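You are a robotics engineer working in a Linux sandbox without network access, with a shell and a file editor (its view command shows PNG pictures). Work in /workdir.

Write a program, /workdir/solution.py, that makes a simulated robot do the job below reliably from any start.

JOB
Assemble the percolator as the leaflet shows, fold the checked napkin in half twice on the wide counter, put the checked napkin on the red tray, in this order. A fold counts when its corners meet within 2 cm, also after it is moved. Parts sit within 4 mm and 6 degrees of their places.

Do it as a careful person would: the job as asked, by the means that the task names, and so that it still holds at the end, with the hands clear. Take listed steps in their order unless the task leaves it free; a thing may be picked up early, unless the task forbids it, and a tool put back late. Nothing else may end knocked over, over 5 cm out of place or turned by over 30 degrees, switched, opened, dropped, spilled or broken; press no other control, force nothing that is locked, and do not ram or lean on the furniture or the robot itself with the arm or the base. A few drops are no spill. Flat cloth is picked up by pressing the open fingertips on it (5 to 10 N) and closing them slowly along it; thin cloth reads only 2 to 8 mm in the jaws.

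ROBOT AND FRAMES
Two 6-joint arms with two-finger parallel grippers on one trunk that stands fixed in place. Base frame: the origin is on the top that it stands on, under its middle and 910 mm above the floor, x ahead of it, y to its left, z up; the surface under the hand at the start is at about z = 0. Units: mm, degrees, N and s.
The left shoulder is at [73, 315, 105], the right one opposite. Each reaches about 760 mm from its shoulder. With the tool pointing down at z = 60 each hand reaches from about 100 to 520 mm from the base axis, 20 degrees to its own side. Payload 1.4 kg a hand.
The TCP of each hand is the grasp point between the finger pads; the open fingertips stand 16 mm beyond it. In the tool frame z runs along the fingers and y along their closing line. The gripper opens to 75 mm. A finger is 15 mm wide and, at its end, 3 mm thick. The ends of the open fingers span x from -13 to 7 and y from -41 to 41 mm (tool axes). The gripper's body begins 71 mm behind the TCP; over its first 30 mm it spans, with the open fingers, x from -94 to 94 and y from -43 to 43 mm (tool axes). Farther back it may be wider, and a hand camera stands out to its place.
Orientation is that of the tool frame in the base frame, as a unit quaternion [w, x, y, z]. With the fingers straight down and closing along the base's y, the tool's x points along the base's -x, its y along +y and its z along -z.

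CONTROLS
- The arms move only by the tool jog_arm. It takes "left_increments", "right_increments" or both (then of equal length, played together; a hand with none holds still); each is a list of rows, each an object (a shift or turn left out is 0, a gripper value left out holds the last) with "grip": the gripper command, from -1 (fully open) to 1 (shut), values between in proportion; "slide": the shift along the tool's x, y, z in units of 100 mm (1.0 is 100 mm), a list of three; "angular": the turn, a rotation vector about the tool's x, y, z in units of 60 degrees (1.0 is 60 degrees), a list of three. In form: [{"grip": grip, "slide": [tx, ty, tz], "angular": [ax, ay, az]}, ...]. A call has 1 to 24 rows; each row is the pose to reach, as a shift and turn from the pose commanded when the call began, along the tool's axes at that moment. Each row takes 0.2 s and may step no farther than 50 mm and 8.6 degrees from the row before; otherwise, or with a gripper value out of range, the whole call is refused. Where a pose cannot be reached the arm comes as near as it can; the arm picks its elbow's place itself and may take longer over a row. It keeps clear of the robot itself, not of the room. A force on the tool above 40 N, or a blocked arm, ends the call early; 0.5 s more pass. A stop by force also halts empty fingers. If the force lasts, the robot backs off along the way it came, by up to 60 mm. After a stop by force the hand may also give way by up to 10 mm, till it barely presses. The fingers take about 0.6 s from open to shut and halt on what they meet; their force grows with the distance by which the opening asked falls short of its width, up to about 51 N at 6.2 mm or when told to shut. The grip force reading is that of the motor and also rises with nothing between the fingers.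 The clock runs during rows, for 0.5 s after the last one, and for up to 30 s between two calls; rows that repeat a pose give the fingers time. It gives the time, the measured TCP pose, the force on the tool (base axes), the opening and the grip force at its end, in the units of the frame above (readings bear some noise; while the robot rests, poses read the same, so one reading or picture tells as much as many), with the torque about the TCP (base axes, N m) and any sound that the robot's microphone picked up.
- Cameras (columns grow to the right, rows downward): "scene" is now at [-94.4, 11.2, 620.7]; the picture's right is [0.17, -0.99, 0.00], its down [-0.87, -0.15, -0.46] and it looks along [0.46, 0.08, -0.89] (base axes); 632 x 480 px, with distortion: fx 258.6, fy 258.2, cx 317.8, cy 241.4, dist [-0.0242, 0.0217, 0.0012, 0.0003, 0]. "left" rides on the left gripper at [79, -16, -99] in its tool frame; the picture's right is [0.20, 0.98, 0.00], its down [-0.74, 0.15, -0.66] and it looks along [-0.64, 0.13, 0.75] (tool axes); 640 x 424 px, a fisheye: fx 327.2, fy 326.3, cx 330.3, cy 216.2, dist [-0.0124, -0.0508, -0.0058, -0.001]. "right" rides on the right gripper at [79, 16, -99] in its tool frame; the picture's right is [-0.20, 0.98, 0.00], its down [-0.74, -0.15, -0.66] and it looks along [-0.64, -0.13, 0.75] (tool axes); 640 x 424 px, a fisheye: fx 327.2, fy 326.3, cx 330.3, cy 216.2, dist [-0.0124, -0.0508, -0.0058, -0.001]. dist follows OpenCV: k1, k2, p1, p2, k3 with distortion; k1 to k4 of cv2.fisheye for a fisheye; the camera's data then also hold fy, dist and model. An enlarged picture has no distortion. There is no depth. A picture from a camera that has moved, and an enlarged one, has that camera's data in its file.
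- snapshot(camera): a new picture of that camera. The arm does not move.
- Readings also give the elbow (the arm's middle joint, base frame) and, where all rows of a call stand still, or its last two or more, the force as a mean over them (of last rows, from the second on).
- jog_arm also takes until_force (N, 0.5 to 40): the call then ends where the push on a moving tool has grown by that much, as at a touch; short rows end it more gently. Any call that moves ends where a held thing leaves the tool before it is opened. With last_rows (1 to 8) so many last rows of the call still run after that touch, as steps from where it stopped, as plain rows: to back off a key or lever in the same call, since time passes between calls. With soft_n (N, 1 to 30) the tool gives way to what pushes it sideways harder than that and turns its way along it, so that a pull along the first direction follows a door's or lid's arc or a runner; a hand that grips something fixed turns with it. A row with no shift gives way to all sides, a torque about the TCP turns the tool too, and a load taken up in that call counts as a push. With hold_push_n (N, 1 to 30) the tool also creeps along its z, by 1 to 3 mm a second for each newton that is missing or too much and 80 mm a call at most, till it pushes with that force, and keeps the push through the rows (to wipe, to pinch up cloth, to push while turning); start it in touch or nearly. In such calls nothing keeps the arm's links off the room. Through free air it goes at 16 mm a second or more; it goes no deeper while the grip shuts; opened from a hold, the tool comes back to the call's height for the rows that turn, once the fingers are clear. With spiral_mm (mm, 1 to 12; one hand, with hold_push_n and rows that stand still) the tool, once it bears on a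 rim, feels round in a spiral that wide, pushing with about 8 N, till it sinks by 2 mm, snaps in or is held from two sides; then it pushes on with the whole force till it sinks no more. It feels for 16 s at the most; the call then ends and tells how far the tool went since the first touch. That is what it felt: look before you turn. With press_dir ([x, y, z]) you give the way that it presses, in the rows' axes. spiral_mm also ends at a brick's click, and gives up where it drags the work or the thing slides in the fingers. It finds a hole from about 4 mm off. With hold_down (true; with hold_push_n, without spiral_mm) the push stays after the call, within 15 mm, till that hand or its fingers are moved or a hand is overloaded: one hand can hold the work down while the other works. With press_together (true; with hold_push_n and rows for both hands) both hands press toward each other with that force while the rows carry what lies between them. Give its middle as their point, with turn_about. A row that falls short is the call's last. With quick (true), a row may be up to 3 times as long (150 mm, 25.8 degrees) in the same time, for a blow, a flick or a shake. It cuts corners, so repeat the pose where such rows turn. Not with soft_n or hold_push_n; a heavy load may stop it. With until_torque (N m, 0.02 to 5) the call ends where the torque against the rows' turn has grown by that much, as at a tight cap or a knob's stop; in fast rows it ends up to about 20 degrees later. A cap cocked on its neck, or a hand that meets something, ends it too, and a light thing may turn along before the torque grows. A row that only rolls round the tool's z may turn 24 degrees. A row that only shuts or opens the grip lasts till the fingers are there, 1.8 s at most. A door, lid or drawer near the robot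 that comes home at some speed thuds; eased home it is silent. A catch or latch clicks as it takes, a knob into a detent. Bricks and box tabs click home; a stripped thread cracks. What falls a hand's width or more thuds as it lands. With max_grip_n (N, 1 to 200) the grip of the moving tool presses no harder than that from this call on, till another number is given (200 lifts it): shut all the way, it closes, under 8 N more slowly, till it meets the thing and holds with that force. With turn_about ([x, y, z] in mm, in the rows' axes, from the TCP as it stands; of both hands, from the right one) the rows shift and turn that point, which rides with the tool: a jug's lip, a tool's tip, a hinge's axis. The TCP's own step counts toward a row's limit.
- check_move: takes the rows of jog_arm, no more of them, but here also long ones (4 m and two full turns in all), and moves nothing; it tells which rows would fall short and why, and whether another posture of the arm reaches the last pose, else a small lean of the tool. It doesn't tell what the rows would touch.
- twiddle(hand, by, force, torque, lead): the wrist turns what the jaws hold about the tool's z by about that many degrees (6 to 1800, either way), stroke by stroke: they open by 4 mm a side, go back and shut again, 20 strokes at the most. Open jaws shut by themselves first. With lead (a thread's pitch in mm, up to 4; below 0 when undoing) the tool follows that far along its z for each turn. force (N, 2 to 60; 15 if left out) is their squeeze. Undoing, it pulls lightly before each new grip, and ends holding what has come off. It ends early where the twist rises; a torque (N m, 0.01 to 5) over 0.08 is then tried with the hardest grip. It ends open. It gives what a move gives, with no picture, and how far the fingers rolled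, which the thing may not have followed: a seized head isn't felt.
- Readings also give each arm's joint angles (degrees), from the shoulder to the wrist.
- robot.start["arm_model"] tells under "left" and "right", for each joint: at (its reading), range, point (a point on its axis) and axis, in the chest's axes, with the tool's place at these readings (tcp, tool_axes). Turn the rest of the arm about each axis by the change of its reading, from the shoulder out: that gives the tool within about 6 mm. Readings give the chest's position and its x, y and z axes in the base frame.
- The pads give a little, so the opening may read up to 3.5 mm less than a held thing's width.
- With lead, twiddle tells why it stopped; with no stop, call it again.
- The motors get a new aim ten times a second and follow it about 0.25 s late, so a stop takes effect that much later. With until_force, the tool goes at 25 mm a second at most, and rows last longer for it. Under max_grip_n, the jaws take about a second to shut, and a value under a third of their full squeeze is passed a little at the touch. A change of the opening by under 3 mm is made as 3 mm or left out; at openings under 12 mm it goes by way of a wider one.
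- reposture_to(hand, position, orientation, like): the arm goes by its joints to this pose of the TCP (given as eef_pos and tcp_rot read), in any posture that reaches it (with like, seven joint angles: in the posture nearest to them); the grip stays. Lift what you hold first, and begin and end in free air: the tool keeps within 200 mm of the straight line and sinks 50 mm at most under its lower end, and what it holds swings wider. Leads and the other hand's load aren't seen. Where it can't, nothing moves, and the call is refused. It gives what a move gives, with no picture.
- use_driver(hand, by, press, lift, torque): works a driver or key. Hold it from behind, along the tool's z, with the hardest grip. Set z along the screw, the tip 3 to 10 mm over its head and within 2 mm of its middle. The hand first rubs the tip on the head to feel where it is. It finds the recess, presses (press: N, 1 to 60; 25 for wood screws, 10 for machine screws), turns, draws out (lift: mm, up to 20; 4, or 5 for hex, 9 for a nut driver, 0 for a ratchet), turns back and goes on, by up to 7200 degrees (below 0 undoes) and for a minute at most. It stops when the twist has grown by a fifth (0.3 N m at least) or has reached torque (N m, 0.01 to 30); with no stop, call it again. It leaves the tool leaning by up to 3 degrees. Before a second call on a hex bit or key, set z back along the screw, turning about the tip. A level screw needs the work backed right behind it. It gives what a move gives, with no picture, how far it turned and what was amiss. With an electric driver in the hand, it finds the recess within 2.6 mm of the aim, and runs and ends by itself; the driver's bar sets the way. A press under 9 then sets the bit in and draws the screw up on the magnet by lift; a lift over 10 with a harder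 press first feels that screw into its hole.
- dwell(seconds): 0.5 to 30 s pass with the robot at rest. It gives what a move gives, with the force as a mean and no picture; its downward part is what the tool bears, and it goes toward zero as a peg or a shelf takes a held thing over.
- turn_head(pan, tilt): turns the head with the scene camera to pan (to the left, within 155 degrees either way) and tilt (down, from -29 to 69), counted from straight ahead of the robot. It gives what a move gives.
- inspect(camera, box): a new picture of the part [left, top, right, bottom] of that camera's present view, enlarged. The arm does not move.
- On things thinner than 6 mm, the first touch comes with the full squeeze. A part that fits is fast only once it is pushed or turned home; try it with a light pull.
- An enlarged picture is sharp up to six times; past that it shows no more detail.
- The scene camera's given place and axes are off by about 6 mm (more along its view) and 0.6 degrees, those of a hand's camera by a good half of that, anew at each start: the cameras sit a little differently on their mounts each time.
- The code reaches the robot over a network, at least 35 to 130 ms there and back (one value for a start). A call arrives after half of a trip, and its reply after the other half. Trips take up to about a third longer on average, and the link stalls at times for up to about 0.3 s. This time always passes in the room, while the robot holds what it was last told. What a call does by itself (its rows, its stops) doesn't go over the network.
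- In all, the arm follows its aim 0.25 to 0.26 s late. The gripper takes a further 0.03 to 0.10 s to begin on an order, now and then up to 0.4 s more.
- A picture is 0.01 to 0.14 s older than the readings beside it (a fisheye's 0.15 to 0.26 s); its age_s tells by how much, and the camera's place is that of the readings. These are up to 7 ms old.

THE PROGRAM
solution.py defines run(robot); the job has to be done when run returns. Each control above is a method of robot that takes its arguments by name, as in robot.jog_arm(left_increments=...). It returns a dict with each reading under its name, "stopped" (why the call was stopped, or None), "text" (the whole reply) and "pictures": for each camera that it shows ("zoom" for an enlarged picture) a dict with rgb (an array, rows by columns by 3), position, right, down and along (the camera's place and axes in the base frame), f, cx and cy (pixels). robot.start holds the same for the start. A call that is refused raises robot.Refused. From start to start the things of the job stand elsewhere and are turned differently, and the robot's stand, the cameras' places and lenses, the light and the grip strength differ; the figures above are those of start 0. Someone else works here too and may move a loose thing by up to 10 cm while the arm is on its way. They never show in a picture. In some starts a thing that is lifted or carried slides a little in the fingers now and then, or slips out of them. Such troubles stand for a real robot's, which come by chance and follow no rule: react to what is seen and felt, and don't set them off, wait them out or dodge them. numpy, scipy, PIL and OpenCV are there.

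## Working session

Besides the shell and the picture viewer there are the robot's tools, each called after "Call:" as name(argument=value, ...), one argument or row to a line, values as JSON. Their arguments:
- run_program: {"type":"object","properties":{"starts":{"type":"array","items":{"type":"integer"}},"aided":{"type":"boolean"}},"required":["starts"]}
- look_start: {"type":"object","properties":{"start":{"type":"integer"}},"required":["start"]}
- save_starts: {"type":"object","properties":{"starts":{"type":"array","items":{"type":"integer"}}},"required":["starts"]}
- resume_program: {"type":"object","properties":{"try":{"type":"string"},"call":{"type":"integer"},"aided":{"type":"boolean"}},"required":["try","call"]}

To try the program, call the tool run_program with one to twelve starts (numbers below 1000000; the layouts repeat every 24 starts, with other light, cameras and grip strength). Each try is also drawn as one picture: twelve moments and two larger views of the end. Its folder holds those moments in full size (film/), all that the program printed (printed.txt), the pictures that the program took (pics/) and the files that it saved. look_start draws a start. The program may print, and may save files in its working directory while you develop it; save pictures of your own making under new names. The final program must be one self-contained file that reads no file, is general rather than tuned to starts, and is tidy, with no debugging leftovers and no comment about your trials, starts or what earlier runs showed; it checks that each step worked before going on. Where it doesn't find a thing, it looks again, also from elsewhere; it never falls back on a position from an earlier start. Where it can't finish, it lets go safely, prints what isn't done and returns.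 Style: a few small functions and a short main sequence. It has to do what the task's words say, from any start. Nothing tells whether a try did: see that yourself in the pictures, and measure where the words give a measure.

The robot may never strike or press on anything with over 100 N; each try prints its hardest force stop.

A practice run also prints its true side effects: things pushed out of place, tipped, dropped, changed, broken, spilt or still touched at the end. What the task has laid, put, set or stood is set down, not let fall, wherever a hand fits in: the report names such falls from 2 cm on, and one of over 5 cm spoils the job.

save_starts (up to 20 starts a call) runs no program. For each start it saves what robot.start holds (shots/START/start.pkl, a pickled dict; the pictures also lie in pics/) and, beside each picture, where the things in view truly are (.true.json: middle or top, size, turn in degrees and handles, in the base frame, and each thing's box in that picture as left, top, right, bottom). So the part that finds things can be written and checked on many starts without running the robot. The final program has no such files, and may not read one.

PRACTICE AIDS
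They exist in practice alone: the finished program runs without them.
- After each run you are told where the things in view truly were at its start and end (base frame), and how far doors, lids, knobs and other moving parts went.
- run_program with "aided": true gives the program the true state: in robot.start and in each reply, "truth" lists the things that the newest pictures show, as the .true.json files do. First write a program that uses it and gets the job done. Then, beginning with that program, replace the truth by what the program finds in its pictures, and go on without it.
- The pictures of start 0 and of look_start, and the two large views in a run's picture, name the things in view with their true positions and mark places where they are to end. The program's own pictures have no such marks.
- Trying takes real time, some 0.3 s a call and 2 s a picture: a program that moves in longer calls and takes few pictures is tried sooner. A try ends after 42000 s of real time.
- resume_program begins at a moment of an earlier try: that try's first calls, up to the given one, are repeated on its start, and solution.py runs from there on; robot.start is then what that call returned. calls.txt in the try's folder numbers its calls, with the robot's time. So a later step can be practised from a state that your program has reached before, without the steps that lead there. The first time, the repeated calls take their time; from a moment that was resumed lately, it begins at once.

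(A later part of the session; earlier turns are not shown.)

```bash
cd /workdir && cat dev/src/a_geometry.py dev/src/b_robot.py
```

```text
"""Assemble the percolator, fold the checked napkin twice and lay it on the red tray."""
import os, pickle  # dbg
import re
from collections import namedtuple
from contextlib import suppress

import cv2
import numpy as np
from scipy.ndimage import grey_erosion, uniform_filter1d
from scipy.spatial.transform import Rotation

UP = np.array([0.0, 0.0, 1.0])
FLAT = np.array([1.0, 1.0, 0.0])


class Trouble(Exception):
    """A step went wrong in a way that may be worth another attempt."""


def attempt(step, *arguments, tries):
    """Do a step, beginning it anew after trouble."""
    for left in reversed(range(tries)):
        try:
            return step(*arguments)
        except Trouble as trouble:
            say('TROUBLE', step.__name__, trouble)  # dbg
            if not left:
                raise
            print(f'Trying again: {trouble}')


QUIET = [0]  # dbg
def say(*a):  # dbg
    with np.printoptions(precision=1, suppress=True, linewidth=200), open('asm.txt' if QUIET[0] else 'out.txt', 'a') as f:  # dbg
        print(' '.join(' '.join(f'{x:.2f}' if isinstance(x, (float, np.floating)) else str(x) for x in a).split()), file=f)  # dbg
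# ---------------------------------------------------------------- geometry

def rigid(R=np.eye(3), p=(0, 0, 0)):
    T = np.eye(4)
    T[:3, :3], T[:3, 3] = R, p
    return T


def inv(T):
    return rigid(T[:3, :3].T, -T[:3, :3].T @ T[:3, 3])


def apply(T, points):
    return np.asarray(points, float) @ T[:3, :3].T + T[:3, 3]


def rotvec(v):
    return Rotation.from_rotvec(v).as_matrix()


def turn_of(R):
    return Rotation.from_matrix(R).as_rotvec()


def about_z(degrees):
    return rotvec(UP * np.radians(degrees))


def norm(v):
    return np.linalg.norm(v, axis=-1)


def unit(v):
    return np.asarray(v, float) / np.linalg.norm(v)


def heading(v):
    return np.degrees(np.arctan2(v[1], v[0]))


def towards(degrees):
    return about_z(degrees)[:, 0]


def at_height(p, z):
    return np.array([p[0], p[1], z], float)


def shift(T, d):
    return rigid(T[:3, :3], T[:3, 3] + d)


def gap(A, B):
    """Shift and turn (base axes) that lead from pose A to pose B."""
    return np.r_[B[:3, 3] - A[:3, 3], turn_of(B[:3, :3] @ A[:3, :3].T)]


def nudge(T, d):
    return rigid(rotvec(d[3:]) @ T[:3, :3], T[:3, 3] + d[:3])


def line(A, B, step):
    d = gap(A, B)
    n = int(norm(d[:3]) / step) + 1
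    return [nudge(A, d * (i + 1) / n) for i in range(n)]


def circle(centre, radius, n=24):
    a = np.linspace(0, 2 * np.pi, n, endpoint=False)
    return np.asarray(centre, float) + radius * np.c_[np.cos(a), np.sin(a), 0 * a]


def lattice(*axes):
    return np.array(np.meshgrid(*axes, indexing='ij'), float).reshape(len(axes), -1).T


def plane(lo, hi, z, res):
    x, y = np.meshgrid(np.arange(lo[0], hi[0], res), np.arange(lo[1], hi[1], res), indexing='ij')
    return np.dstack([x, y, 0 * x + z])


TIP = np.array([-3.0, 0.0, 16.0])  # between the fingertips, in the tool frame


def tips_at(p, yaw, lean=0):
    """Tool pose with the fingertips at p, pointing down but leaning towards yaw."""
    R = Rotation.from_euler('ZY', [yaw, 180 - lean], degrees=True).as_matrix()
    return rigid(R, np.asarray(p, float) - R @ TIP)


def tilted(T, way, degrees):
    """The tool pose T, turned about its fingertips so that it points more that way."""
    R = rotvec(np.cross(way, UP) * np.radians(degrees)) @ T[:3, :3]
    return rigid(R, apply(T, TIP) - R @ TIP)


# ---------------------------------------------------------------- pictures

def sample(image, uv):
    """The image's values at the pixels uv; NaN outside it."""
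    uv = np.asarray(uv, np.float32)
    return cv2.remap(image, uv[..., 0], uv[..., 1], cv2.INTER_LINEAR,
                     borderMode=cv2.BORDER_CONSTANT, borderValue=(np.nan,) * 4)


def blur(image, sigma):
    return cv2.GaussianBlur(image.astype(np.float32), (0, 0), sigma)


class View:
    """A picture with its camera, and a mask of what is hidden by the hand or its load."""

    def __init__(self, picture):
        self.rgb = picture['rgb'].astype(np.float32)
        self.hidden = np.zeros(self.rgb.shape[:2], np.uint8)
        self.f = np.array([picture['f'], picture.get('fy', picture['f'])])
        self.centre = np.array([picture['cx'], picture['cy']])
        self.model, self.k = picture.get('model'), picture.get('dist')
        axes = np.array([picture['right'], picture['down'], picture['along']]).T
        self.pose = rigid(Rotation.from_matrix(axes).as_matrix(), picture['position'])

    @property
    def eye(self):
        return self.pose[:3, 3]

    def pixels(self, points):
        c, k = (np.asarray(points, float) - self.eye) @ self.pose[:3, :3], self.k
        if self.model == 'fisheye':
            r = np.hypot(c[..., 0], c[..., 1]) + 1e-9
            t = np.arctan2(r, c[..., 2])
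            xy = c[..., :2] * (t * np.polyval([*k[::-1], 1], np.minimum(t, 1.3) ** 2) / r)[..., None]
        else:
            xy = c[..., :2] / np.maximum(c[..., 2:], 1e-3)
            if self.model == 'radial':
                r2 = np.sum(xy * xy, -1, keepdims=True)
                p = np.array([k[3], k[2]])
                xy = xy * (np.polyval([k[4], k[1], k[0], 1], r2) + 2 * (xy @ p)[..., None]) + p * r2
        return xy * self.f + self.centre

    def box(self, points):
        """The part of the picture that holds these points."""
        uv, size = self.pixels(points), np.array(self.rgb.shape[1::-1])
        lo = np.clip(uv.min(0), 0, size - 60)
        return [int(u) for u in (*lo, *np.clip(uv.max(0), lo + 60, size))]

    def hide(self, points):
        hull = cv2.convexHull(np.clip(self.pixels(points), -3000, 3000).astype(np.int32))
        cv2.fillConvexPoly(self.hidden, hull, 1)

    def top_down(self, grid):
        """The colours at the points of a level grid; NaN where they aren't seen."""
        image = sample(np.where(self.hidden[..., None] > 0, np.float32('nan'), self.rgb), self.pixels(grid))
        d = grid - self.eye
        image[(-d[..., 2] < 0.25 * norm(d)) | (d @ self.pose[:3, 2] < 0.45 * norm(d))] = np.nan
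        return image


# ---------------------------------------------------------------- the robot

JOINTS = [0, 1, 3, 4, 5, 6]  # the joints that move
DRIFT = np.diag(np.r_[np.full(6, np.radians(0.15)), 2, 2, 2] ** 2)
FINGER = np.array([(x, y, z) for z, xs, ys in ((17.5, (7, -9), (-1, 3.5)), (-45, (8, -60), (-1.5, 20)))
                   for x in xs for y in ys])
FINGER_OUTLINES = [  # (y, z) of the open fingers' edges as the left camera sees them against the tool's plane x = 0
    np.array([(-53.9, -23.2), (-46.9, -4.7), (-44.4, 10.3), (-42.4, 23.3), (-40.9, 24.1),
              (-39.4, 23.3), (-36.7, 10.3), (-34.9, -4.7), (-33.7, -23.2)]),
    np.array([(27, -23.2), (30.7, -4.7), (35, 11.5), (41, 22.8), (43.2, 24.8),
              (44.7, 23.5), (46.7, 11.5), (49.7, -4.7), (57, -21.2)])]
HAND_BALLS = np.array([(-15, 22, -25, 24), (-15, -22, -25, 24), (-25, 30, -85, 30), (-25, -30, -85, 30),
                       (-44, 0, -125, 42), (30, 0, -120, 15), (80, 0, -114, 32)], float)


def read_pose(reply, side):
    w, x, y, z = reply[side + '_tcp_rot']
    return rigid(Rotation.from_quat([x, y, z, w]).as_matrix(), reply[side + '_eef_pos'])


class Arm:
    """One arm. Its true pose is the read one with joint offsets and a shift that are learnt from pictures."""

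    def __init__(self, rig, side):
        start = rig.robot.start
        model, chest = start['arm_model'][side], np.array(start['chest position'])
        self.rig, self.side, self.sign = rig, side, 1 if side == 'left' else -1
        self.zero, self.limits = np.radians(model['at'])[JOINTS], np.radians(model['range'])[JOINTS]
        self.points = np.array(model['point'])[JOINTS] + chest
        self.axes = np.array([unit(model['axis'][j]) for j in JOINTS])
        self.tool = rigid(Rotation.from_matrix(np.array(model['tool_axes']).T).as_matrix(), model['tcp'] + chest)
        self.base = self.points[0] * FLAT
        self.log = []  # dbg
        self.lens = View(start['pictures'][side])
        self.camera = inv(read_pose(start, side)) @ self.lens.pose
        self.offsets, self.bias, self.mount = np.zeros(6), np.zeros(3), np.zeros(3)
        self.cov = np.diag(np.r_[np.radians([1.5, 2, 2, 4, 3, 4]), 8, 8, 3] ** 2)

    def chain(self, q):
        """The tool's pose, its Jacobian and the joints' places at the angles q."""
        T, axes, points = np.eye(4), [], []
        for axis, point, angle in zip(self.axes, self.points, q - self.zero):
            axes.append(T[:3, :3] @ axis)
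            points.append(apply(T, point))
            R = rotvec(axis * angle)
            T = T @ rigid(R, point - R @ point)
        T = T @ self.tool
        return T, np.c_[np.cross(axes, T[:3, 3] - points), axes].T, np.array(points)

    def invert(self, T, q):
        weight = np.array([1, 1, 1, 200, 200, 200])
        for _ in range(40):
            now, J, _ = self.chain(q)
            e, J = gap(now, T) * weight, J * weight[:, None]
            if np.abs(e).max() < 0.05:
                break
            dq = np.linalg.solve(J.T @ J + 25 * np.eye(6), J.T @ e)
            q = q + dq * min(1, 0.4 / np.abs(dq).max())
        return q, np.abs(e).max() < 0.5

    def solve(self, T):
        """The joint readings for the true pose T, and the degrees they have to spare."""
        q, found = self.invert(shift(T, -self.bias), np.radians([self.bearing(T[:3, 3]), 25, 80, 70, 90, 0]))
        q = q - self.offsets
        return q, np.degrees(min(*(q - self.limits[:, 0]), *(self.limits[:, 1] - q))) if found else -99

    def update(self, reply):
        self.read, self.width = read_pose(reply, self.side), reply[self.side + '_width']
        self.moment = np.array(reply[self.side + '_moment'])
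        self.q = self.invert(self.read, np.radians(reply[self.side + '_joint angles'])[JOINTS])[0]

    @property
    def pose(self):
        return shift(self.chain(self.q + self.offsets)[0], self.bias)

    @property
    def tip(self):
        return apply(self.pose, TIP)

    def bearing(self, p):
        return heading(p - self.base)

    def raised(self, T, z):
        """The pose T with its tips at the height z, leaning outward by as much more as the joints need."""
        p = at_height(apply(T, TIP), z)
        for angle in np.arange(0, 90, 2):
            pose = tilted(shift(T, p - apply(T, TIP)), towards(self.bearing(p)), angle)
            if self.solve(pose)[1] > 3:
                return pose
        raise Trouble(f'the {self.side} hand cannot reach {np.round(p)}')

    def swing(self, goal):
        """A path to the goal that curves round the arm's base."""
        ends = [(self.bearing(T[:3, 3]), norm((T[:3, 3] - self.base)[:2]), T[2, 3]) for T in (self.pose, goal)]
        first, last = (about_z(-end[0]) @ T[:3, :3] for end, T in zip(ends, (self.pose, goal)))
        turn = turn_of(last @ first.T)
        return [rigid(about_z(a) @ rotvec(turn * i / 4) @ first, self.base + r * towards(a) + UP * z)
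                for i, (a, r, z) in enumerate(np.linspace(*ends, 5))][1:]

    def clearance(self, T, posts=()):
        """The room (mm) between the hand at T and its own arm or the posts (place, radius, top), and the hand as balls."""
        q, spare = self.solve(T)
        shoulder, elbow, *wrist = self.chain(q)[2][1:5]
        balls, radii = np.vstack([apply(T, HAND_BALLS[:, :3]), wrist]), np.r_[HAND_BALLS[:, 3], 45, 42]
        link = elbow - shoulder
        along = np.clip((balls - shoulder) @ link / (link @ link), 0, 1)
        room = [norm(balls - shoulder - along[:, None] * link) - 36, np.r_[999, 999, balls[2:, 2]]]
        for place, radius, top in (*posts, (self.base, 58, 150)):
            room.append(np.hypot(np.maximum(norm((balls - place)[:, :2]) - radius, 0), np.maximum(balls[:, 2] - top, 0)))
        return min(np.min(room - radii), 3 * spare) if spare > 2 else spare - 100, np.c_[balls, radii]

    def sensitivity(self, p):
        """How the place and turn of the hand at the point p depend on the offsets and the shift."""
        T, J, _ = self.chain(self.q + self.offsets)
        J[:3] += np.cross(J[3:].T, p - T[:3, 3]).T
        return np.c_[J, np.eye(6, 3)]

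    def learn(self, p, error, sigma):
        """Kalman update with the seen error of the hand's place and turn at the point p."""
        H, cov = self.sensitivity(p), self.cov + DRIFT
        gain = cov @ H.T @ np.linalg.inv(H @ cov @ H.T + np.diag(sigma) ** 2)
        step = gain @ error
        self.offsets, self.bias, self.cov = self.offsets + step[:6], self.bias + step[6:], cov - gain @ H @ cov

    def learn_height(self, p, z, sigma):
        self.learn(p, [0, 0, z - p[2], 0, 0, 0], [99, 99, sigma, 1, 1, 1])

    def look(self, points=None):
        """A picture of the hand's camera, enlarged on the points if there are any."""
        robot = self.rig.robot
        self.lens.pose = self.pose @ shift(self.camera, self.mount)
        if points is None:
            view = View(robot.snapshot(camera=self.side)['pictures'][self.side])
        else:
            view = View(robot.inspect(camera=self.side, box=self.lens.box(points))['pictures']['zoom'])
        view.pose = self.pose @ shift(inv(self.read) @ view.pose, self.mount)
        for sign in (-1, 1):
            view.hide(apply(self.pose, (FINGER + [0, self.width / 2, 0]) * [1, sign, 1]))
        return view

    def find_mount(self):
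        """Work out where the camera sits from where it shows the fully open fingers."""
        view, mirror = self.look(), np.array([1, self.sign, 1])
        grid = np.roll(plane((-75, -45), (75, 40), 0, 0.25), 1, -1) * mirror
        image = np.sqrt(np.nan_to_num(sample(view.rgb, view.pixels(apply(self.pose, grid)))))
        gy, gz = np.gradient(cv2.GaussianBlur(image, (0, 0), 1.5), axis=(0, 1))
        eye, rows, values = apply(inv(self.pose), view.eye), [], []
        for outline in FINGER_OUTLINES:
            score = 0
            for a, b in zip(outline, outline[1:]):
                t = unit(b - a)
                edge = np.sqrt(norm(gy * t[1] - gz * t[0])) - 0.5 * np.sqrt(norm(gy * t[0] + gz * t[1]))
                for i, j in np.round((np.linspace(a, b, 10)[1:-1] + [75, 45]) * 4).astype(int):
                    score = score + edge[i - 48:i + 49, j - 48:j + 49]
            seen = np.array(np.unravel_index(cv2.GaussianBlur(score, (0, 0), 1).argmax(), score.shape)) / 4 - 12
            ray = unit(np.r_[0, outline[4] + seen] * mirror - eye)
            rows.append(np.eye(3) - np.outer(ray, ray))
            values.append(rows[-1] @ (np.r_[0, outline[4]] * mirror - eye))
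        A, b = np.vstack(rows), np.concatenate(values)
        move = np.linalg.solve(A.T @ A + 0.0025 * np.eye(3), A.T @ b)
        say('mount', self.side, move, np.abs(A @ move - b).max())  # dbg
        if np.abs(A @ move - b).max() > 0.8:
            return False
        self.mount = self.mount + move
        return True


class Rig:
    """Both arms and the scene camera."""

    def __init__(self, robot):
        self.robot, self.clicked, self.on_cloth = robot, False, False
        self.arms = self.left, self.right = Arm(self, 'left'), Arm(self, 'right')
        self.lens = View(robot.start['pictures']['scene'])
        for arm in self.arms:
            arm.update(robot.start)

    def jog(self, rows, **options):
        """Play the rows, and tell whether all of them ran. Cloth that springs off the pads merely ends the call."""
        try:
            reply = self.robot.jog_arm(**{arm.side + '_increments': r for arm, r in rows.items()}, **options)
        except self.robot.Refused as refusal:
            say('REFUSED', str(refusal)[:200])  # dbg
            raise Trouble(str(refusal))
        for arm in self.arms:
            arm.update(reply)
        self.clicked |= bool(re.search('^heard.*(snap|click)', reply['text'], re.MULTILINE))
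        notes = [l[:230] for l in reply['text'].split('\n') if 'reach' in l or 'leant' in l or l.startswith('heard')]  # dbg
        if reply['stopped'] or notes: say('NOTE', str(reply['stopped'])[:130], notes)  # dbg
        if reply['stopped'] and not (self.on_cloth and 'left the tool' in reply['stopped']):
            raise Trouble(reply['stopped'])
        return not reply['stopped']

    def go(self, paths, step=40, turn=8, width=None, **options):
        """Lead the arms together through their true poses, by at most `step` mm and `turn` degrees a row."""
        arms = list(paths)
        origin = now = [arm.read for arm in arms]
        rows, stages = [], list(zip(*(path if isinstance(path, list) else [path] for path in paths.values())))
        for goals in stages:
            gaps = np.array([gap(T, arm.chain(arm.solve(goal)[0])[0]) for arm, T, goal in zip(arms, now, goals)])
            n = int(max(*norm(gaps[:, :3]) / step, *np.degrees(norm(gaps[:, 3:])) / turn)) + 1
            rows += [[nudge(T, d * (i + 1) / n) for T, d in zip(now, gaps)] for i in range(n)]
            now = rows[-1]
        while rows:
            batch = {arm: [jog_row(inv(origin[k]) @ row[k], width) for row in rows[:24]] for k, arm in enumerate(arms)}
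            if self.jog(batch, **options):
                origin, rows = rows[:24][-1], rows[24:]
            else:
                passed = np.argmin([norm(gap(arms[0].pose, goals[0])) for goals in stages])
                return self.go(dict(zip(arms, map(list, zip(*stages[passed:])))), step, turn, width, **options)

    def settle(self, goals, tolerance=1.5, **options):
        """Go to the goals, and make up for what the soft joints fall short by."""
        self.go(goals, **options)
        for _ in range(2):
            short = {arm: T for arm, T in goals.items()
                     if norm(gap(arm.pose, T) * [1, 1, 1, 100, 100, 100]) > tolerance}
            if short:
                self.go(short)

    def jaws(self, arm, *widths):
        self.jog({arm: [jog_row(np.eye(4), width) for width in widths]})

    def push(self, arm, force, rows, **options):
        """Press straight down with that force for so many rows."""
        self.jog({arm: [jog_row(np.eye(4), None)] * rows}, hold_push_n=force, press_dir=downward(arm), **options)

    def level(self, arms, force):
        """Rock the open, pressing hands till the fingertips of each bear about alike."""
        for arm in list(arms) * 8:
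            axis = unit(np.cross(arm.pose[:3, 1], UP))
            excess = arm.moment @ axis / max(force * arm.width / 2000, 0.2)
            if abs(excess) > 0.4:
                arm.log.append(round(100 * arm.moment @ axis))  # dbg
                goal = tilted(arm.pose, np.cross(UP, axis), np.clip(excess * abs(excess), -0.6, 0.6))
                self.jog({arm: [jog_row(inv(arm.pose) @ goal, None)] * 2},
                         hold_push_n=force, press_dir=downward(arm), hold_down=True)

    def touch(self, arm, z, force=3, rows=5, **options):
        """Lower the fingertips on to a surface at the height z, and learn the hand's height from it."""
        self.push(arm, force, rows, **options)
        corners = apply(arm.pose, lattice((-8, 6), (-arm.width / 2, arm.width / 2), [16]))
        say('  touch', arm.side, corners[:, 2].min() - z)  # dbg
        arm.learn_height(corners[corners[:, 2].argmin()], z, 0.3)

    def rise(self, arm, z):
        """Take the hand straight up to the height z, leaning it as far as that needs."""
        if arm.tip[2] < z:
            self.go({arm: [arm.raised(arm.pose, h) for h in np.linspace(arm.tip[2], z, 4)[1:]]}, step=25)

    def park(self):
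        """Hold the hands high, out of the scene camera's way."""
        goals = {arm: tips_at(arm.base + [280, 0, 375], 0, 70) for arm in self.arms}
        self.go({arm: arm.swing(T) for arm, T in goals.items() if norm(gap(arm.pose, T)[:3]) > 30}, step=45)

    def scene(self, xs, ys, zs=(0,)):
        """An enlarged picture of the scene camera that holds this region."""
        return View(self.robot.inspect(camera='scene', box=self.lens.box(lattice(xs, ys, zs)))['pictures']['zoom'])


def downward(*arms):
    """The way down in the tools' axes."""
    return unit(-sum(arm.pose[2, :3] for arm in arms)).tolist()


def jog_row(T, width):
    row = {'slide': (T[:3, 3] / 100).tolist(), 'angular': (np.degrees(turn_of(T[:3, :3])) / 60).tolist()}
    if width is not None:
        row['grip'] = float(1 - 2 * width / 75)
    return row
```

```bash
cd /workdir && cat dev/src/e_cloth_vision.py dev/src/g_delivery.py dev/src/z_main.py dev/m_lib.py dev/m_k26.py dev/m_k25.py; cat lg2.sh tags.py; ls dev; ls runs | tail -30
```

```text
# ---------------------------------------------------------------- seeing the napkin

Layers = namedtuple('Layers', 'grid cloth counter checks')


def disk(radius):
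    return cv2.getStructuringElement(cv2.MORPH_ELLIPSE, (2 * round(radius) + 1,) * 2)


def layers(view, grid):
    """On a level grid: where the checked cloth shows, where the green counter does, and the checks' contrast."""
    res = grid[1, 0, 0] - grid[0, 0, 0]
    image = view.top_down(grid)
    seen = np.isfinite(image).all(-1)
    r, g, b = np.moveaxis(np.nan_to_num(image) + 4, -1, 0)
    counter, yellow = (r < 0.7 * g) & (b < 1.1 * g) & seen, (g - b) / (g + b)
    dots = (yellow > 0.2) & (r > 0.9 * g) & (r < 1.7 * g) & (g > 50) & seen
    level = blur(g * dots, 20 / res) / (blur(dots, 20 / res) + 1e-6)
    cloth = (cv2.dilate(dots.astype(np.uint8), disk(12 / res)) > 0) & ~counter & (g > 0.7 * level) & seen
    share = blur(cloth, 12 / res) + 1e-6
    checks = (yellow - blur(yellow * cloth, 12 / res) / share) * cloth
    return Layers(grid, cloth, counter, checks / np.sqrt(blur(checks ** 2, 12 / res) / share + 1e-3))


COUNTER = plane((90, -480), (640, 90), 1, 2)


def overview(rig, grid):
    """The layers as the scene camera shows them, with the hands out of its way."""
    rig.park()
    view = rig.scene(grid[[0, -1], 0, 0], grid[0, [0, -1], 1])
    cv2.imwrite(f's{rig.robot.n:03d}_look.jpg', cv2.resize(view.rgb[..., ::-1].astype(np.uint8), (632, 480)))  # dbg
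    return layers(view, grid)


def calibrate(arm, reference, sigma=0.5):
    """Match the hand camera's picture of the napkin to the scene camera's, and learn the arm's errors from it."""
    view, move = arm.look(), np.zeros(6)
    start, H = view.pose, arm.sensitivity(view.eye)
    prior = np.linalg.inv(H @ (arm.cov + DRIFT) @ H.T + np.diag([1, 1, 1, .005, .005, .005]) ** 2)
    for scale in np.repeat((7, 4, 2, 1), 5):
        seen, rays = layers(view, reference.grid), reference.grid - view.eye
        known, both = (seen.cloth | seen.counter) & (reference.cloth | reference.counter), seen.cloth & reference.cloth
        terms = [(3 * seen.cloth, 3 * reference.cloth, known), (seen.checks, reference.checks, both)]
        A, b = prior.copy(), -prior @ move
        for mine, theirs, mask in terms[:2 if scale <= 2 else 1]:
            mine, theirs = (blur(image * mask, scale) / (blur(mask, scale) + 1e-3) for image in (mine, theirs))
            (gx, gy), error, d = np.array(np.gradient((mine + theirs) / 2, 2))[:, mask], (mine - theirs)[mask], rays[mask]
            slope = np.c_[gx, gy, -(gx * d[:, 0] + gy * d[:, 1]) / d[:, 2]]
            J = np.c_[slope, np.cross(d, slope)]
            weighted = J.T * 0.5 / scale ** 2 / ((norm(d) / 200) ** 2 + 0.5) / (1 + (error / 0.7) ** 2)
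            A, b = A + weighted @ J, b + weighted @ error
        move = move + np.linalg.solve(A, b)
        view.pose = nudge(start, move)
    match = np.corrcoef(seen.checks[both], reference.checks[both])[0, 1] if both.sum() > 200 else 0
    fits = match > 0.65 or match > 0.25 and np.mean((seen.cloth == reference.cloth)[known]) > 0.9
    if not fits or match < .6: say('cal', arm.side[0], (move * [1, 1, 1, 57, 57, 57]).round(), match, np.mean((seen.cloth == reference.cloth)[known]))  # dbg
    if fits:
        arm.learn(start[:3, 3], move, np.array([1, 1, 1, .01, .01, .01]) * sigma)
    return fits


def warm_up(rig):
    """Learn the left arm's errors from two looks at the napkin."""
    arm = rig.left
    for hand in rig.arms:
        rig.rise(hand, 200)
    reference = overview(rig, COUNTER)
    poses = [tips_at(p, arm.bearing(p) + roll, 10) for p, roll in (([300, -60, 0], 15), ([330, -20, 0], -15))]
    rig.go({arm: arm.swing(arm.raised(poses[0], 260))}, width=75)
    for T in poses:
        rig.go({arm: arm.raised(T, 170)})
        if not arm.mount.any():
            arm.find_mount()
        calibrate(arm, reference)
    rig.rise(arm, 250)


def silhouette(seen):
    """The points on the rim of the largest piece of cloth."""
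    mask = cv2.morphologyEx(seen.cloth.astype(np.uint8), cv2.MORPH_OPEN, disk(1))
    rims = cv2.findContours(mask, cv2.RETR_EXTERNAL, cv2.CHAIN_APPROX_NONE)[0]
    rim = max(rims, key=cv2.contourArea, default=[])
    if len(rim) < 150:
        raise Trouble('the napkin is not in sight')
    return seen.grid[rim[:, 0, 1], rim[:, 0, 0]] * FLAT


def outermost(rim, way):
    """The corner of the rim that points that way."""
    reach = rim @ way
    return rim[reach > reach.max() - 2].mean(0) + 2 * way


def corners_of(rim):
    """The near left, near right, far right and far left corner of a roughly oblong rim."""
    box = np.c_[cv2.boxPoints(cv2.minAreaRect(rim[:, :2].astype(np.float32))), np.zeros(4)]
    yaw = (heading(box[1] - box[0]) + 45) % 90 - 45
    return np.array([outermost(rim, towards(yaw + angle)) for angle in (135, 225, 315, 45)])


def corner_seen(arm, near, way, within):
    """Where the hand's camera shows the corner that was seen near that place."""
    corner = outermost(silhouette(layers(arm.look(), plane(near - 70, near + 70, 1, 0.5))), way)
    if norm(corner - near) > within:
        raise Trouble('the napkin is not where it was seen')
    return corner


MAST = np.array([40.0, 0.0, 0.0])


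def obstacles(rig):
    """Posts (place, radius, top) that stand for the pot, its knob, handle and spout, the mast and the microwave."""
    pot, view = find_pot(rig, LID)
    ways = circle([0, 0, 0], 1, 72)
    ring = view.top_down(np.array([pot + r * ways + UP * z for r, z in ((55, 100), (65, 100), (75, 95), (75, 80))])) + 4
    black = (ring.max(-1) < 0.6 * np.nanmedian(ring.max(-1))) & (ring[..., 0] > 0.5 * ring[..., 1])
    handle = ways[np.argmax(black.mean(0) + 0.2 * ways @ unit(pot - view.eye))]
    grid = plane((200, -700), (600, -350), 0, 2)
    red, green, _ = np.moveaxis(np.nan_to_num(rig.scene((200, 600), (-700, -350)).top_down(grid)), -1, 0)
    level = np.log(blur(np.maximum(green - red, 0), 1) + 8)
    front = grid[0, 3 + np.clip(level[:, 6:] - level[:, :-6], 0, 1).mean(0).argmax(), 1]
    return [(pot, 44, 118), (pot, 10, 150), (pot + 65 * handle, 15, 110), (pot - 50 * handle, 10, 118),
            (MAST, 30, 600), (np.array([330, front + 45 - 5000, 0]), 5000, 300)]


# ---------------------------------------------------------------- the way to the tray

HALF = 90  # half the side of the twice folded napkin
POSES = np.stack(np.meshgrid(np.arange(100, 500, 10), np.arange(-300, 300, 10), np.arange(-30, 140, 6), indexing='ij'), -1)
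STEPS = lattice(*[(-1, 0, 1)] * 3).astype(int)


def tightness(room):
    return 1 + (np.maximum(25 - room, 0) / 8) ** 2


def pull_cost(poses, tray, posts, base):
    """How bad it is to pull the napkin straight ahead from these poses on to the tray."""
    angle, places = np.radians(poses[..., 2]), poses * FLAT
    ways = np.stack([np.cos(angle), np.sin(angle), 0 * angle], -1)
    ahead, aside = np.sum((tray[:3, 3] - places) * ways, -1), np.cross(ways, tray[:3, 3] - places)[..., 2]
    rooms = [oblong_room(poses + ways * ahead[..., None] * f, (HALF, HALF), posts) for f in np.linspace(0, 1, 10)]
    cramped = np.maximum(195 - norm(places + ways * HALF / 2 - base), 0) + np.maximum(15 - off_tray(tray, places + ways * (HALF + 20)), 0)
    return 2 * np.abs(ahead) / 10 * np.mean(tightness(np.array(rooms)), 0) + (aside / 8) ** 2 + cramped + 1e3 * ((ahead < 0) | (poses[..., 2] > 100))


def plan_lane(pose, tray, posts, base):
    """The poses (x, y, heading) through which the napkin slides to where it is best pulled on to the tray."""
    square = lattice(*[np.linspace(-TRAY_HALF, TRAY_HALF, 9)] * 2, [0])
    rim = [(p, -10, 0) for p in apply(tray, square[np.abs(square).max(1) == TRAY_HALF])]
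    costs, stop = tightness(oblong_room(POSES, (HALF, HALF), posts + rim)), pull_cost(POSES, tray, posts, base)
    to_go, lengths = stop, 0.5 * norm(STEPS)
    for _ in range(90):
        to_go = np.minimum(stop, costs + grey_erosion(to_go, structure=-lengths.reshape(3, 3, 3), mode='nearest'))
    index, path = np.unravel_index(norm(POSES - pose).argmin(), stop.shape), [pose]
    while to_go[index] < stop[index] - 4 * (len(path) == 1):
        options = np.clip(index + STEPS, 0, np.array(stop.shape) - 1)
        index = tuple(options[np.argmin(to_go[tuple(options.T)] + lengths)])
        path.append(POSES[index])
    return uniform_filter1d(np.array(path + path[-1:] * 2, float), 5, axis=0, mode='nearest') if path[1:] else []


class Delivery:
    """Takes the folded napkin to the tray. It stays lying all the way, as its layers would slip if it hung."""

    def __init__(self, napkin):
        self.rig, self.napkin = napkin.rig, napkin
        self.heading, self.tray = 0, None  # the way that the second crease faces

    def look(self, near):
        """Find the napkin, and which of its sides is the second crease."""
        self.napkin.look(near)
        self.heading += (heading(self.napkin.forward) - self.heading + 45) % 90 - 45

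    def stage(self):
        """Slide the napkin round the pot, crease first, till it lies before the tray."""
        rig, napkin = self.rig, self.napkin
        posts = napkin.barriers
        for _ in range(10):
            pose = at_height(napkin.middle, self.heading)
            path = plan_lane(pose, self.tray, posts, rig.left.base)
            if len(path) < 5:
                return
            arm = rig.right if pose[1] < -120 else rig.left
            reach = np.maximum(norm((path - pose) * FLAT) / 170, (path[:, 1] + 170) / 100 * (arm is rig.right))
            path = path[np.maximum.accumulate(reach) < 1]
            say('lane', pose.round(), path[-1].round(), oblong_room(path, (HALF, HALF), posts).min())  # dbg
            napkin.slide(arm, napkin.middle, [motion(napkin.middle, (step - pose) * FLAT, step[2] - pose[2]) for step in path])
            self.heading += 0.85 * (path[-1, 2] - pose[2])
            self.look(path[-1] * FLAT)
        raise Trouble('the napkin does not get to the tray')

    def pull(self):
        """Pin the napkin behind its crease, roll the crease up against that finger, and draw it over the tray's rim."""
        rig, napkin, arm, way = self.rig, self.napkin, self.rig.left, towards(self.heading)
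        pin = napkin.edge(napkin.middle, way) - way * 42
        move = (self.tray[:3, 3] - napkin.middle) * FLAT
        napkin.approach(arm, pin + way * OPENING / 2, self.heading + np.array([-90, 90]),
                        [rigid(p=way * d + UP * 35) for d in (-30, 50, 130)], OPENING)
        close(arm, 'g')  # dbg
        rows = [jog_row(inv(arm.pose) @ shift(arm.pose, way * (max(width, 8) - OPENING) / 2), width)
                for width in (*range(OPENING, 12, -4), 0, 0, 0)]
        try:
            rig.jog({arm: rows}, hold_push_n=PRESS, press_dir=downward(arm))
        except Trouble:
            rig.jaws(arm, 0, 0)
        say('rolled', arm.width); close(arm, 'g')  # dbg
        if arm.width > 1:
            held = arm.pose
            rig.go({arm: shift(held, UP * 40)}, step=10)
            moves = [way * (move @ way) * f for f in (0.1, 0.3, 0.5, 0.7)] + [move]
            rig.go({arm: [arm.raised(shift(held, d), 35) for d in moves]}, step=8)
            rig.go({arm: arm.raised(shift(held, move), TRAY_FLOOR + 10)}, step=8)
            shot(rig, 'x'); close(arm, 'g')  # dbg
        rig.jaws(arm, 20, 40, 60)
        rig.rise(arm, 200)
        self.look(self.tray[:3, 3] * FLAT)

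    def tidy(self):
        """Slide the napkin clear of the tray's rim."""
        napkin = self.napkin
        for _ in range(3):
            say('tidy', off_tray(self.tray, napkin.rim).max())  # dbg
            if off_tray(self.tray, napkin.rim).max() < -12:
                return
            move = (self.tray[:3, 3] - napkin.middle) * FLAT
            angle = (heading(self.tray[:3, 0]) - self.heading + 45) % 90 - 45
            napkin.slide(self.rig.left, at_height(napkin.middle, TRAY_FLOOR),
                         [motion(napkin.middle, move * f, angle * f) for f in np.linspace(0.2, 1, 5)])
            self.look(self.tray[:3, 3] * FLAT)

    def run(self):
        self.look(self.napkin.middle)
        self.tray = find_tray(self.rig.scene((110, 620), (90, 640), (0, 20)))
        self.stage()
        self.pull()
        self.tidy()


# ---------------------------------------------------------------- the job

def run(robot):
    robot = Log(robot)  # dbg
    rig = Rig(robot)
    napkin = Napkin(rig)
    folding = Folding(napkin)
    try:
        warm_up(rig)
        Assembly(rig).run()
        keep(rig)  # dbg
        napkin.look()
        napkin.posts = obstacles(rig)
        rig.on_cloth = True
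        folding.fold((16, 16), 0, 50, 26)
        napkin.look()
        folding.turn()
        keep(rig)  # dbg
        folding.fold((42, 26), 10, 50, 26)
        napkin.look()
        keep(rig)  # dbg
        Delivery(napkin).run()
    except Trouble as trouble:
        QUIET[0] = 0; say('FAILED', trouble)
def nap(rig):
    t = [t for t in rig.robot.truth if t['name'] == 'checked napkin']
    return (np.array(t[0]['own_corners']), {k: v for k, v in t[0].items() if k not in ('name', 'own_corners', 'box')}) if t else (None, None)
def start_no(): return int(os.getcwd().split('start')[-1].split('_')[0])
def variant(): return start_no() // 24
def shot(rig, tag, full=False):
    v = rig.scene((110, 600), (-460, 60)); C, t = nap(rig)
    if tag != 'x': cv2.imwrite(f's{rig.robot.n:03d}_{tag}.jpg', cv2.resize(v.rgb[..., ::-1].astype(np.uint8), (632, 480)))
    if C is not None and tag == 'look': say(tag, str(C.astype(int).tolist()).replace(' ', ''), norm(C - np.roll(C, -1, 0)).round(), norm(C[:2] - C[2:]).round(), 'z', t['top_z'], '#', rig.robot.n)
    return v
def hand(arm, tag):
    cv2.imwrite(f's{arm.rig.robot.n:03d}_{tag}.jpg', arm.look().rgb[..., ::-1].astype(np.uint8))
def keep(rig, *more):
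    pickle.dump(([(a.offsets, a.bias, a.mount, a.cov) for a in rig.arms], dict(rig.robot.start)), open(f'/workdir/dev/cal_{start_no()}.pkl', 'wb'))
    if more: pickle.dump(more[1:], open(f'/workdir/dev/{more[0]}_{start_no()}.pkl', 'wb'))
def resume(robot):
    cal, start = pickle.load(open(f'/workdir/dev/cal_{start_no()}.pkl', 'rb')); log = Log(robot); now = log.start; log.start = start; rig = Rig(log)
    for a, c in zip(rig.arms, cal): a.offsets, a.bias, a.mount, a.cov = c; a.update(now)
    return rig
def close(arm, tag):
    v = arm.look(apply(arm.pose, lattice((-30, 50), (-60, 60), (-10, 20)))); cv2.imwrite(f's{arm.rig.robot.n:03d}_{tag}.jpg', cv2.resize(v.rgb[..., ::-1].astype(np.uint8), (632, 480)))
def run_no(): return int(os.path.basename(os.getcwd().split('_start')[0]))
def report(N):
    C, t = nap(N.rig)
    if C is None: say('look', N.middle[:2].round(), N.sides.round(), '#', N.rig.robot.n); return
    D = norm(C[:, None] - C); f = N.forward; rel = (C - C.mean(0)) @ np.c_[f, np.cross(UP, f)]
    say('look', N.middle[:2].round(), round(heading(f)), N.sides.round(), 'gaps', *[round(d) for d in D[np.triu_indices(4, 1)] if d < 200], str(rel.round().astype(int).tolist()).replace(' ', '') if D.max() < 200 else str(np.round((C[np.argsort(C[:, 2])[::-1]][[0]] * 0 + C[[2, 3] if D[1, 2] < 200 else [1, 3]] - C[[1, 0] if D[1, 2] < 200 else [0, 2]]) @ np.c_[f, np.cross(UP, f)]).astype(int).tolist()).replace(' ', '') * int(np.sort(D[0])[1] < 200), 'z', round(t['top_z']), '#', N.rig.robot.n)
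    return C
def setup(robot):
    global LID
    rig = Rig(Log(robot)); warm_up(rig); napkin = Napkin(rig); napkin.look()
    LID, keepit = POT, LID; napkin.posts = obstacles(rig); LID = keepit
    return rig, napkin
def quiet(f, *a):
    QUIET[0] = 1
    try: return f(*a)
    finally: QUIET[0] = 0
def tent(N):
    rig = N.rig; [hand(a, 't') for a in rig.arms]; C = nap(rig)[0]
    if C is None or N.C is None: return
    second = N.sides[1] < 250; pairs = [(rig.right, 3, 2), (rig.right, 0, 1)] if second else [(rig.right, 1, 2), (rig.left, 0, 3)]
    say('tent', *[f'{norm(C[j] - a.tip):.0f}-{norm(C[i] - a.tip):.0f}' for a, i, j in pairs], 'z', *[round(a.tip[2]) for a in rig.arms], '#', rig.robot.n)
def laid(N):
    rig = N.rig; close(rig.right, 'q'); C = nap(rig)[0]
    if C is not None and N.sides[1] < 250: say('laid', C.mean(0)[:2].round(), str((C - C.mean(0))[:, :2].round().astype(int).tolist()).replace(' ', ''), *[a.tip.round() for a in rig.arms])
def hung(N):
    rig = N.rig
    if N.sides[1] > 250: return
    hand(rig.right, 'h'); C = nap(rig)[0]
    if C is not None: say('hung', str((C - rig.right.tip).round().astype(int).tolist()).replace(' ', ''), round(rig.left.tip[2]))
def posts(rig):
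    global LID
    if start_no() in (3, 29, 42): return obstacles(rig)
    LID, keepit = POT, LID; p = obstacles(rig); LID = keepit; return p

def rel(N, tag, *pts):
    rig = N.rig; C = nap(rig)[0]
    if C is None or N.C is None: return
    f = N.forward; M = np.c_[-f, np.cross(UP, f), UP]
    say(tag, str(((C[[0, 3, 1, 2]] - N.C[0]) @ M).round().astype(int).tolist()).replace(' ', ''), *[((p - N.corners[2]) @ M).round().astype(int) for p in pts], '#', rig.robot.n)
FIRST = {}
def lengths(N, lying, f):
    rig = N.rig; m = np.mean(list(lying.values()), 0) + f * 85; v = rig.scene(m[0] + np.array([-130, 130]), m[1] + np.array([-150, 150]))
    cv2.imwrite(f's{rig.robot.n:03d}_l.jpg', cv2.resize(v.rgb[..., ::-1].astype(np.uint8), (632, 480)))
    N.rim = silhouette(layers(v, plane(m - 150, m + 150, 1, 1))); left = np.cross(UP, f)
    say('len', *[round((N.edge(m + left * a.sign * 50, f) - p) @ f) for a, p in lying.items()], round((N.edge(m, f) - N.edge(m, -f)) @ f))
LOG = []
def run(robot):
    if robot.start['t'] > 1: rig = resume(robot); napkin = Napkin(rig); quiet(napkin.look); napkin.posts = posts(rig)
    else: rig, napkin = setup(robot)
    rig.on_cloth = True; F = Folding(napkin)
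    def pic(tag): m = napkin.middle; cv2.imwrite(f's999_{tag}.jpg', cv2.resize(rig.scene(m[0] + np.array([-130, 130]), m[1] + np.array([-150, 150])).rgb[..., ::-1].astype(np.uint8), (632, 480)))
    try:
        if napkin.sides.min() > 250: F.first_fold(); napkin.look()
        if napkin.sides.max() > 250: F.second_fold(); napkin.look(); pic('z')
        keep(rig)
    except Trouble as t: say('FAILED', t)
def run(robot):
    if robot.start['t'] > 1: rig = resume(robot); napkin = Napkin(rig); quiet(napkin.look); napkin.posts = posts(rig)
    else: rig, napkin = setup(robot)
    rig.on_cloth = True; F = Folding(napkin)
    def pic(tag): m = napkin.middle; cv2.imwrite(f's999_{tag}.jpg', cv2.resize(rig.scene(m[0] + np.array([-130, 130]), m[1] + np.array([-150, 150])).rgb[..., ::-1].astype(np.uint8), (632, 480)))
    try:
        if napkin.sides.min() > 250: F.first_fold(); napkin.look()
        if napkin.sides.max() > 250: F.second_fold(); napkin.look(); pic('z')
        keep(rig); Delivery(napkin).run(); pic('y')
    except Trouble as t: say('FAILED', t)
#!/bin/bash
V='^mount|left the tool|^approach|^touch|^lane|^slid|gaps z|^level|^pinch|^cal'"$X" ./lg.sh "$@" | sed -E 's/\.([] ])/\1/g; s/\[ /[/g'
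import cv2,numpy as np,sys,glob
# tags.py "a b c:0 c:1" size dirs
tags=sys.argv[1].split(); S=int(sys.argv[2]); rows=[]
def g(im): return (255*(im/max(np.percentile(im,99),1)).clip(0,1)**.75).astype(np.uint8)
for d in sys.argv[3:]:
    ims=[]
    for t in tags:
        t,_,i=t.partition(':')
        try: im=cv2.imread(sorted(glob.glob(f'{d}/s*_{t}.jpg'))[int(i or -1)])
        except: im=np.zeros((480,632,3),np.uint8)
        im=im[60:400,130:498] if t=='look' else im[60:440,110:522] if im.shape[0]==480 else im[:,90:550]
        ims.append(cv2.resize(g(im),(S,S*12//13),interpolation=cv2.INTER_AREA))
    r=np.hstack(ims); cv2.putText(r,d[5:],(2,14),0,.5,(0,255,255),1)
    n=-(-len(tags)*S//1950); k=-(-len(tags)//n); r=np.hstack([r,np.zeros((r.shape[0],(k*n-len(tags))*S,3),np.uint8)]); rows+=np.split(r,n,1)
cv2.imwrite('pics/m.png',np.vstack(rows))
__pycache__
asm.py
base.py
build.py
cal.pkl
cal0.pkl
cal1.pkl
cal2.pkl
cal4.pkl
cal_0.pkl
cal_1.pkl
cal_101.pkl
cal_113.pkl
cal_12.pkl
cal_125.pkl
cal_14.pkl
cal_17.pkl
cal_19.pkl
cal_2.pkl
cal_23.pkl
cal_28.pkl
cal_29.pkl
cal_3.pkl
cal_4.pkl
cal_41.pkl
cal_42.pkl
cal_51.pkl
cal_53.pkl
cal_7.pkl
cal_75.pkl
cal_77.pkl
cal_8.pkl
cal_89.pkl
cal_9.pkl
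cal_90.pkl
cal_99.pkl
calls.py
cam.py
dims.py
ed.py
errs.py
fing.py
held_2.pkl
held_23.pkl
held_7.pkl
held_8.pkl
kin.py
layouts.py
lib.py
m_asm.py
m_c1.py
m_c2.py
m_f1.py
m_f2.py
m_k1.py
m_k10.py
m_k11.py
m_k12.py
m_k13.py
m_k14.py
m_k15.py
m_k16.py
m_k17.py
m_k18.py
m_k19.py
m_k2.py
m_k20.py
m_k21.py
m_k22.py
m_k23.py
m_k24.py
m_k25.py
m_k26.py
m_k3.py
m_k4.py
m_k5.py
m_k6.py
m_k7.py
m_k8.py
m_k9.py
m_lib.py
m_p1.py
m_t.py
off.py
ov.py
parts.py
play.py
pnp.pkl
pnp.py
pnp2.pkl
pnp2.py
reg.pkl
reg.py
rig.py
rings.py
src
src_ctx12a
src_ctx13a
src_ctx5
src_ctx7a
src_ctx8a
src_ctx8b
src_ctx9a
t1.py
t10.py
t11.py
t2.py
t3.py
t4.py
t5.py
t6.py
t7.py
t8.py
t9.py
tune.py
tune2.py
092_start99
093_start99
094_start99
095_start99
096_start99
097_start99
098_start101
098_start113
098_start90
098_start99
099_start101
100_start101
100_start113
100_start90
100_start99
101_start90
102_start113
103_start1
103_start113
103_start14
103_start2
103_start23
103_start7
104_start0
104_start2
104_start23
104_start7
104_start8
105_start2
106_start7
```

```bash
cd /workdir && cp -r dev/src dev/src_ctx14a && cat dev/m_k10.py | head -60; grep -n "def fold" -A32 dev/src_ctx13a/f_folding.py | head -60; cat lg.sh; cat dev/build.py; cat dev/off.py
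```

```text
def run(robot):
    rig, napkin = setup(robot); rig.on_cloth = True; F = Folding(napkin)
    try:
        F.fold((16, 16), -14, 50, 26, 1); napkin.look(); F.turn(); keep(rig)
        F.fold((20, 12), 0, 50, 26 if start_no() in (75, 89) else 0); napkin.look()
    except Trouble as t: say('FAILED', t)
188:    def fold(self, insets, ahead, opening, press_till, way=-1, stretch=8):
189-        rig, napkin = self.rig, self.napkin
190-        grips, forward, hang = self.grips(insets, ahead), napkin.forward, napkin.sides[0] / 2 - 10
191-        stances, room = plan_hands(grips, forward, dict.fromkeys(grips, (0, LEVEL, 0)), ON_CLOTH, napkin.posts)
192-        say('stances', *stances.values(), room)  # dbg
193-        low = self.descend(grips, stances, opening)
194-        self.pinch(opening, press_till)
195-        apart = {arm: np.cross(UP, forward) * arm.sign * stretch / 2 for arm in grips}
196-        grips = {arm: p + apart[arm] for arm, p in grips.items()}
197-        rig.go({arm: shift(T, UP * 55 + apart[arm]) for arm, T in low.items()}, step=15)
198-        tent(napkin)  # dbg
199-        rig.go(self.route(grips, forward, stances, [(0, 70, 0), (0, 110, 10), (0, hang + 20, 20 - 10 * way)]), step=15)
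200-        half = norm(np.subtract(*grips.values())) / 2
201-        ends = {arm: self.landing() + [115 * (way > 0), arm.sign * half, 0] for arm in grips}
202-        steps = [(hang + 45, hang + 20, 40), (hang + 25, hang, 40), (hang - 20, hang - 20, 40), (hang - 60, hang - 52, 40), (10, 20, 45), (0, 13, 45)]
203-        if way > 0:
204-            steps = [(-hang - 30, hang + 20, 10), (-hang - 15, hang, 0), (25 - hang, hang - 20, 0), (62 - hang, hang - 52, -10), (-10, 20, -30), (0, 13, -30)]
205-        paths = self.route(ends, towards(0), stances, steps)
206-        rig.go({arm: path[0] for arm, path in paths.items()}, step=15)
207-        hung(napkin)  # dbg
208-        rig.go({arm: path[1:] for arm, path in paths.items()}, step=15)
209-        self.let_go(towards(0), stances)
210-
211-    def turn(self):
212-        """Turn the doubled napkin to the right till its long sides point away from the robot."""
213-        napkin = self.napkin
214-        for _ in range(5):
215-            length, width = napkin.sides
216-            angle, move = -92 * (length < width) - heading(napkin.forward), self.landing() + [20, 25, 0] - napkin.middle
217-            say('turn', angle, move)  # dbg
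218-            if abs(angle) < 10 and norm(move) < 40:
219-                return
220-            napkin.slide(self.rig.right, napkin.middle,
#!/bin/bash
for d in "$@"; do echo "= ${d#runs/}"; grep -v -E "${V:-^mount|left the tool|^approach|^slid}" $d/out.txt | sed -e 's/NOTE None ..//; s/ out of reach, approached as far as the arm can: row [0-9]* (row [0-9]*//; s/ (1 is at the shoulder)//' | uniq -w 34 | cut -c1-130; done
import sys,glob,re
final='--final' in sys.argv; extra=[a for a in sys.argv[1:] if a.endswith('.py')]
files=sorted(glob.glob('/workdir/dev/src/[a-y]_*.py'))+([] if final else ['/workdir/dev/m_lib.py'])+(extra or ['/workdir/dev/src/z_main.py'])
s=''.join(open(f).read() for f in files)
if final: s=''.join(l for l in s.splitlines(True) if not l.rstrip().endswith('# dbg'))
open('/workdir/solution.py','w').write(s); compile(s,'solution.py','exec'); print(len(s.splitlines()),'lines')

import dis,builtins,types
g={}; exec(compile(s,'solution.py','exec'),g)
def walk(c):
    for i in dis.get_instructions(c):
        if i.opname=='LOAD_GLOBAL' and i.argval not in g and not hasattr(builtins,i.argval): print('UNDEFINED',i.argval,c.co_name); globals()['bad']=1
    for k in c.co_consts:
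        if isinstance(k,types.CodeType): walk(k)
bad=0; walk(compile(s,'solution.py','exec')); sys.exit(bad)
import sys,pickle,types,importlib.util; sys.path.insert(0,'/workdir/dev')
import numpy as np
from layouts import layout
spec=importlib.util.spec_from_file_location('S','/workdir/solution.py'); S=importlib.util.module_from_spec(spec); spec.loader.exec_module(S)
def rig(s): return S.Rig(types.SimpleNamespace(start=pickle.load(open(f'/workdir/shots/{s}/start.pkl','rb'))))
def posts(l):
    pot=l['pot']; h=S.towards(l['handle'])
    return [(pot,44,118),(pot,10,150),(pot+65*h,15,110),(pot-50*h,10,118),(S.MAST,30,600),(np.array([330,l['door']+65-5000,0]),5000,300)]
```

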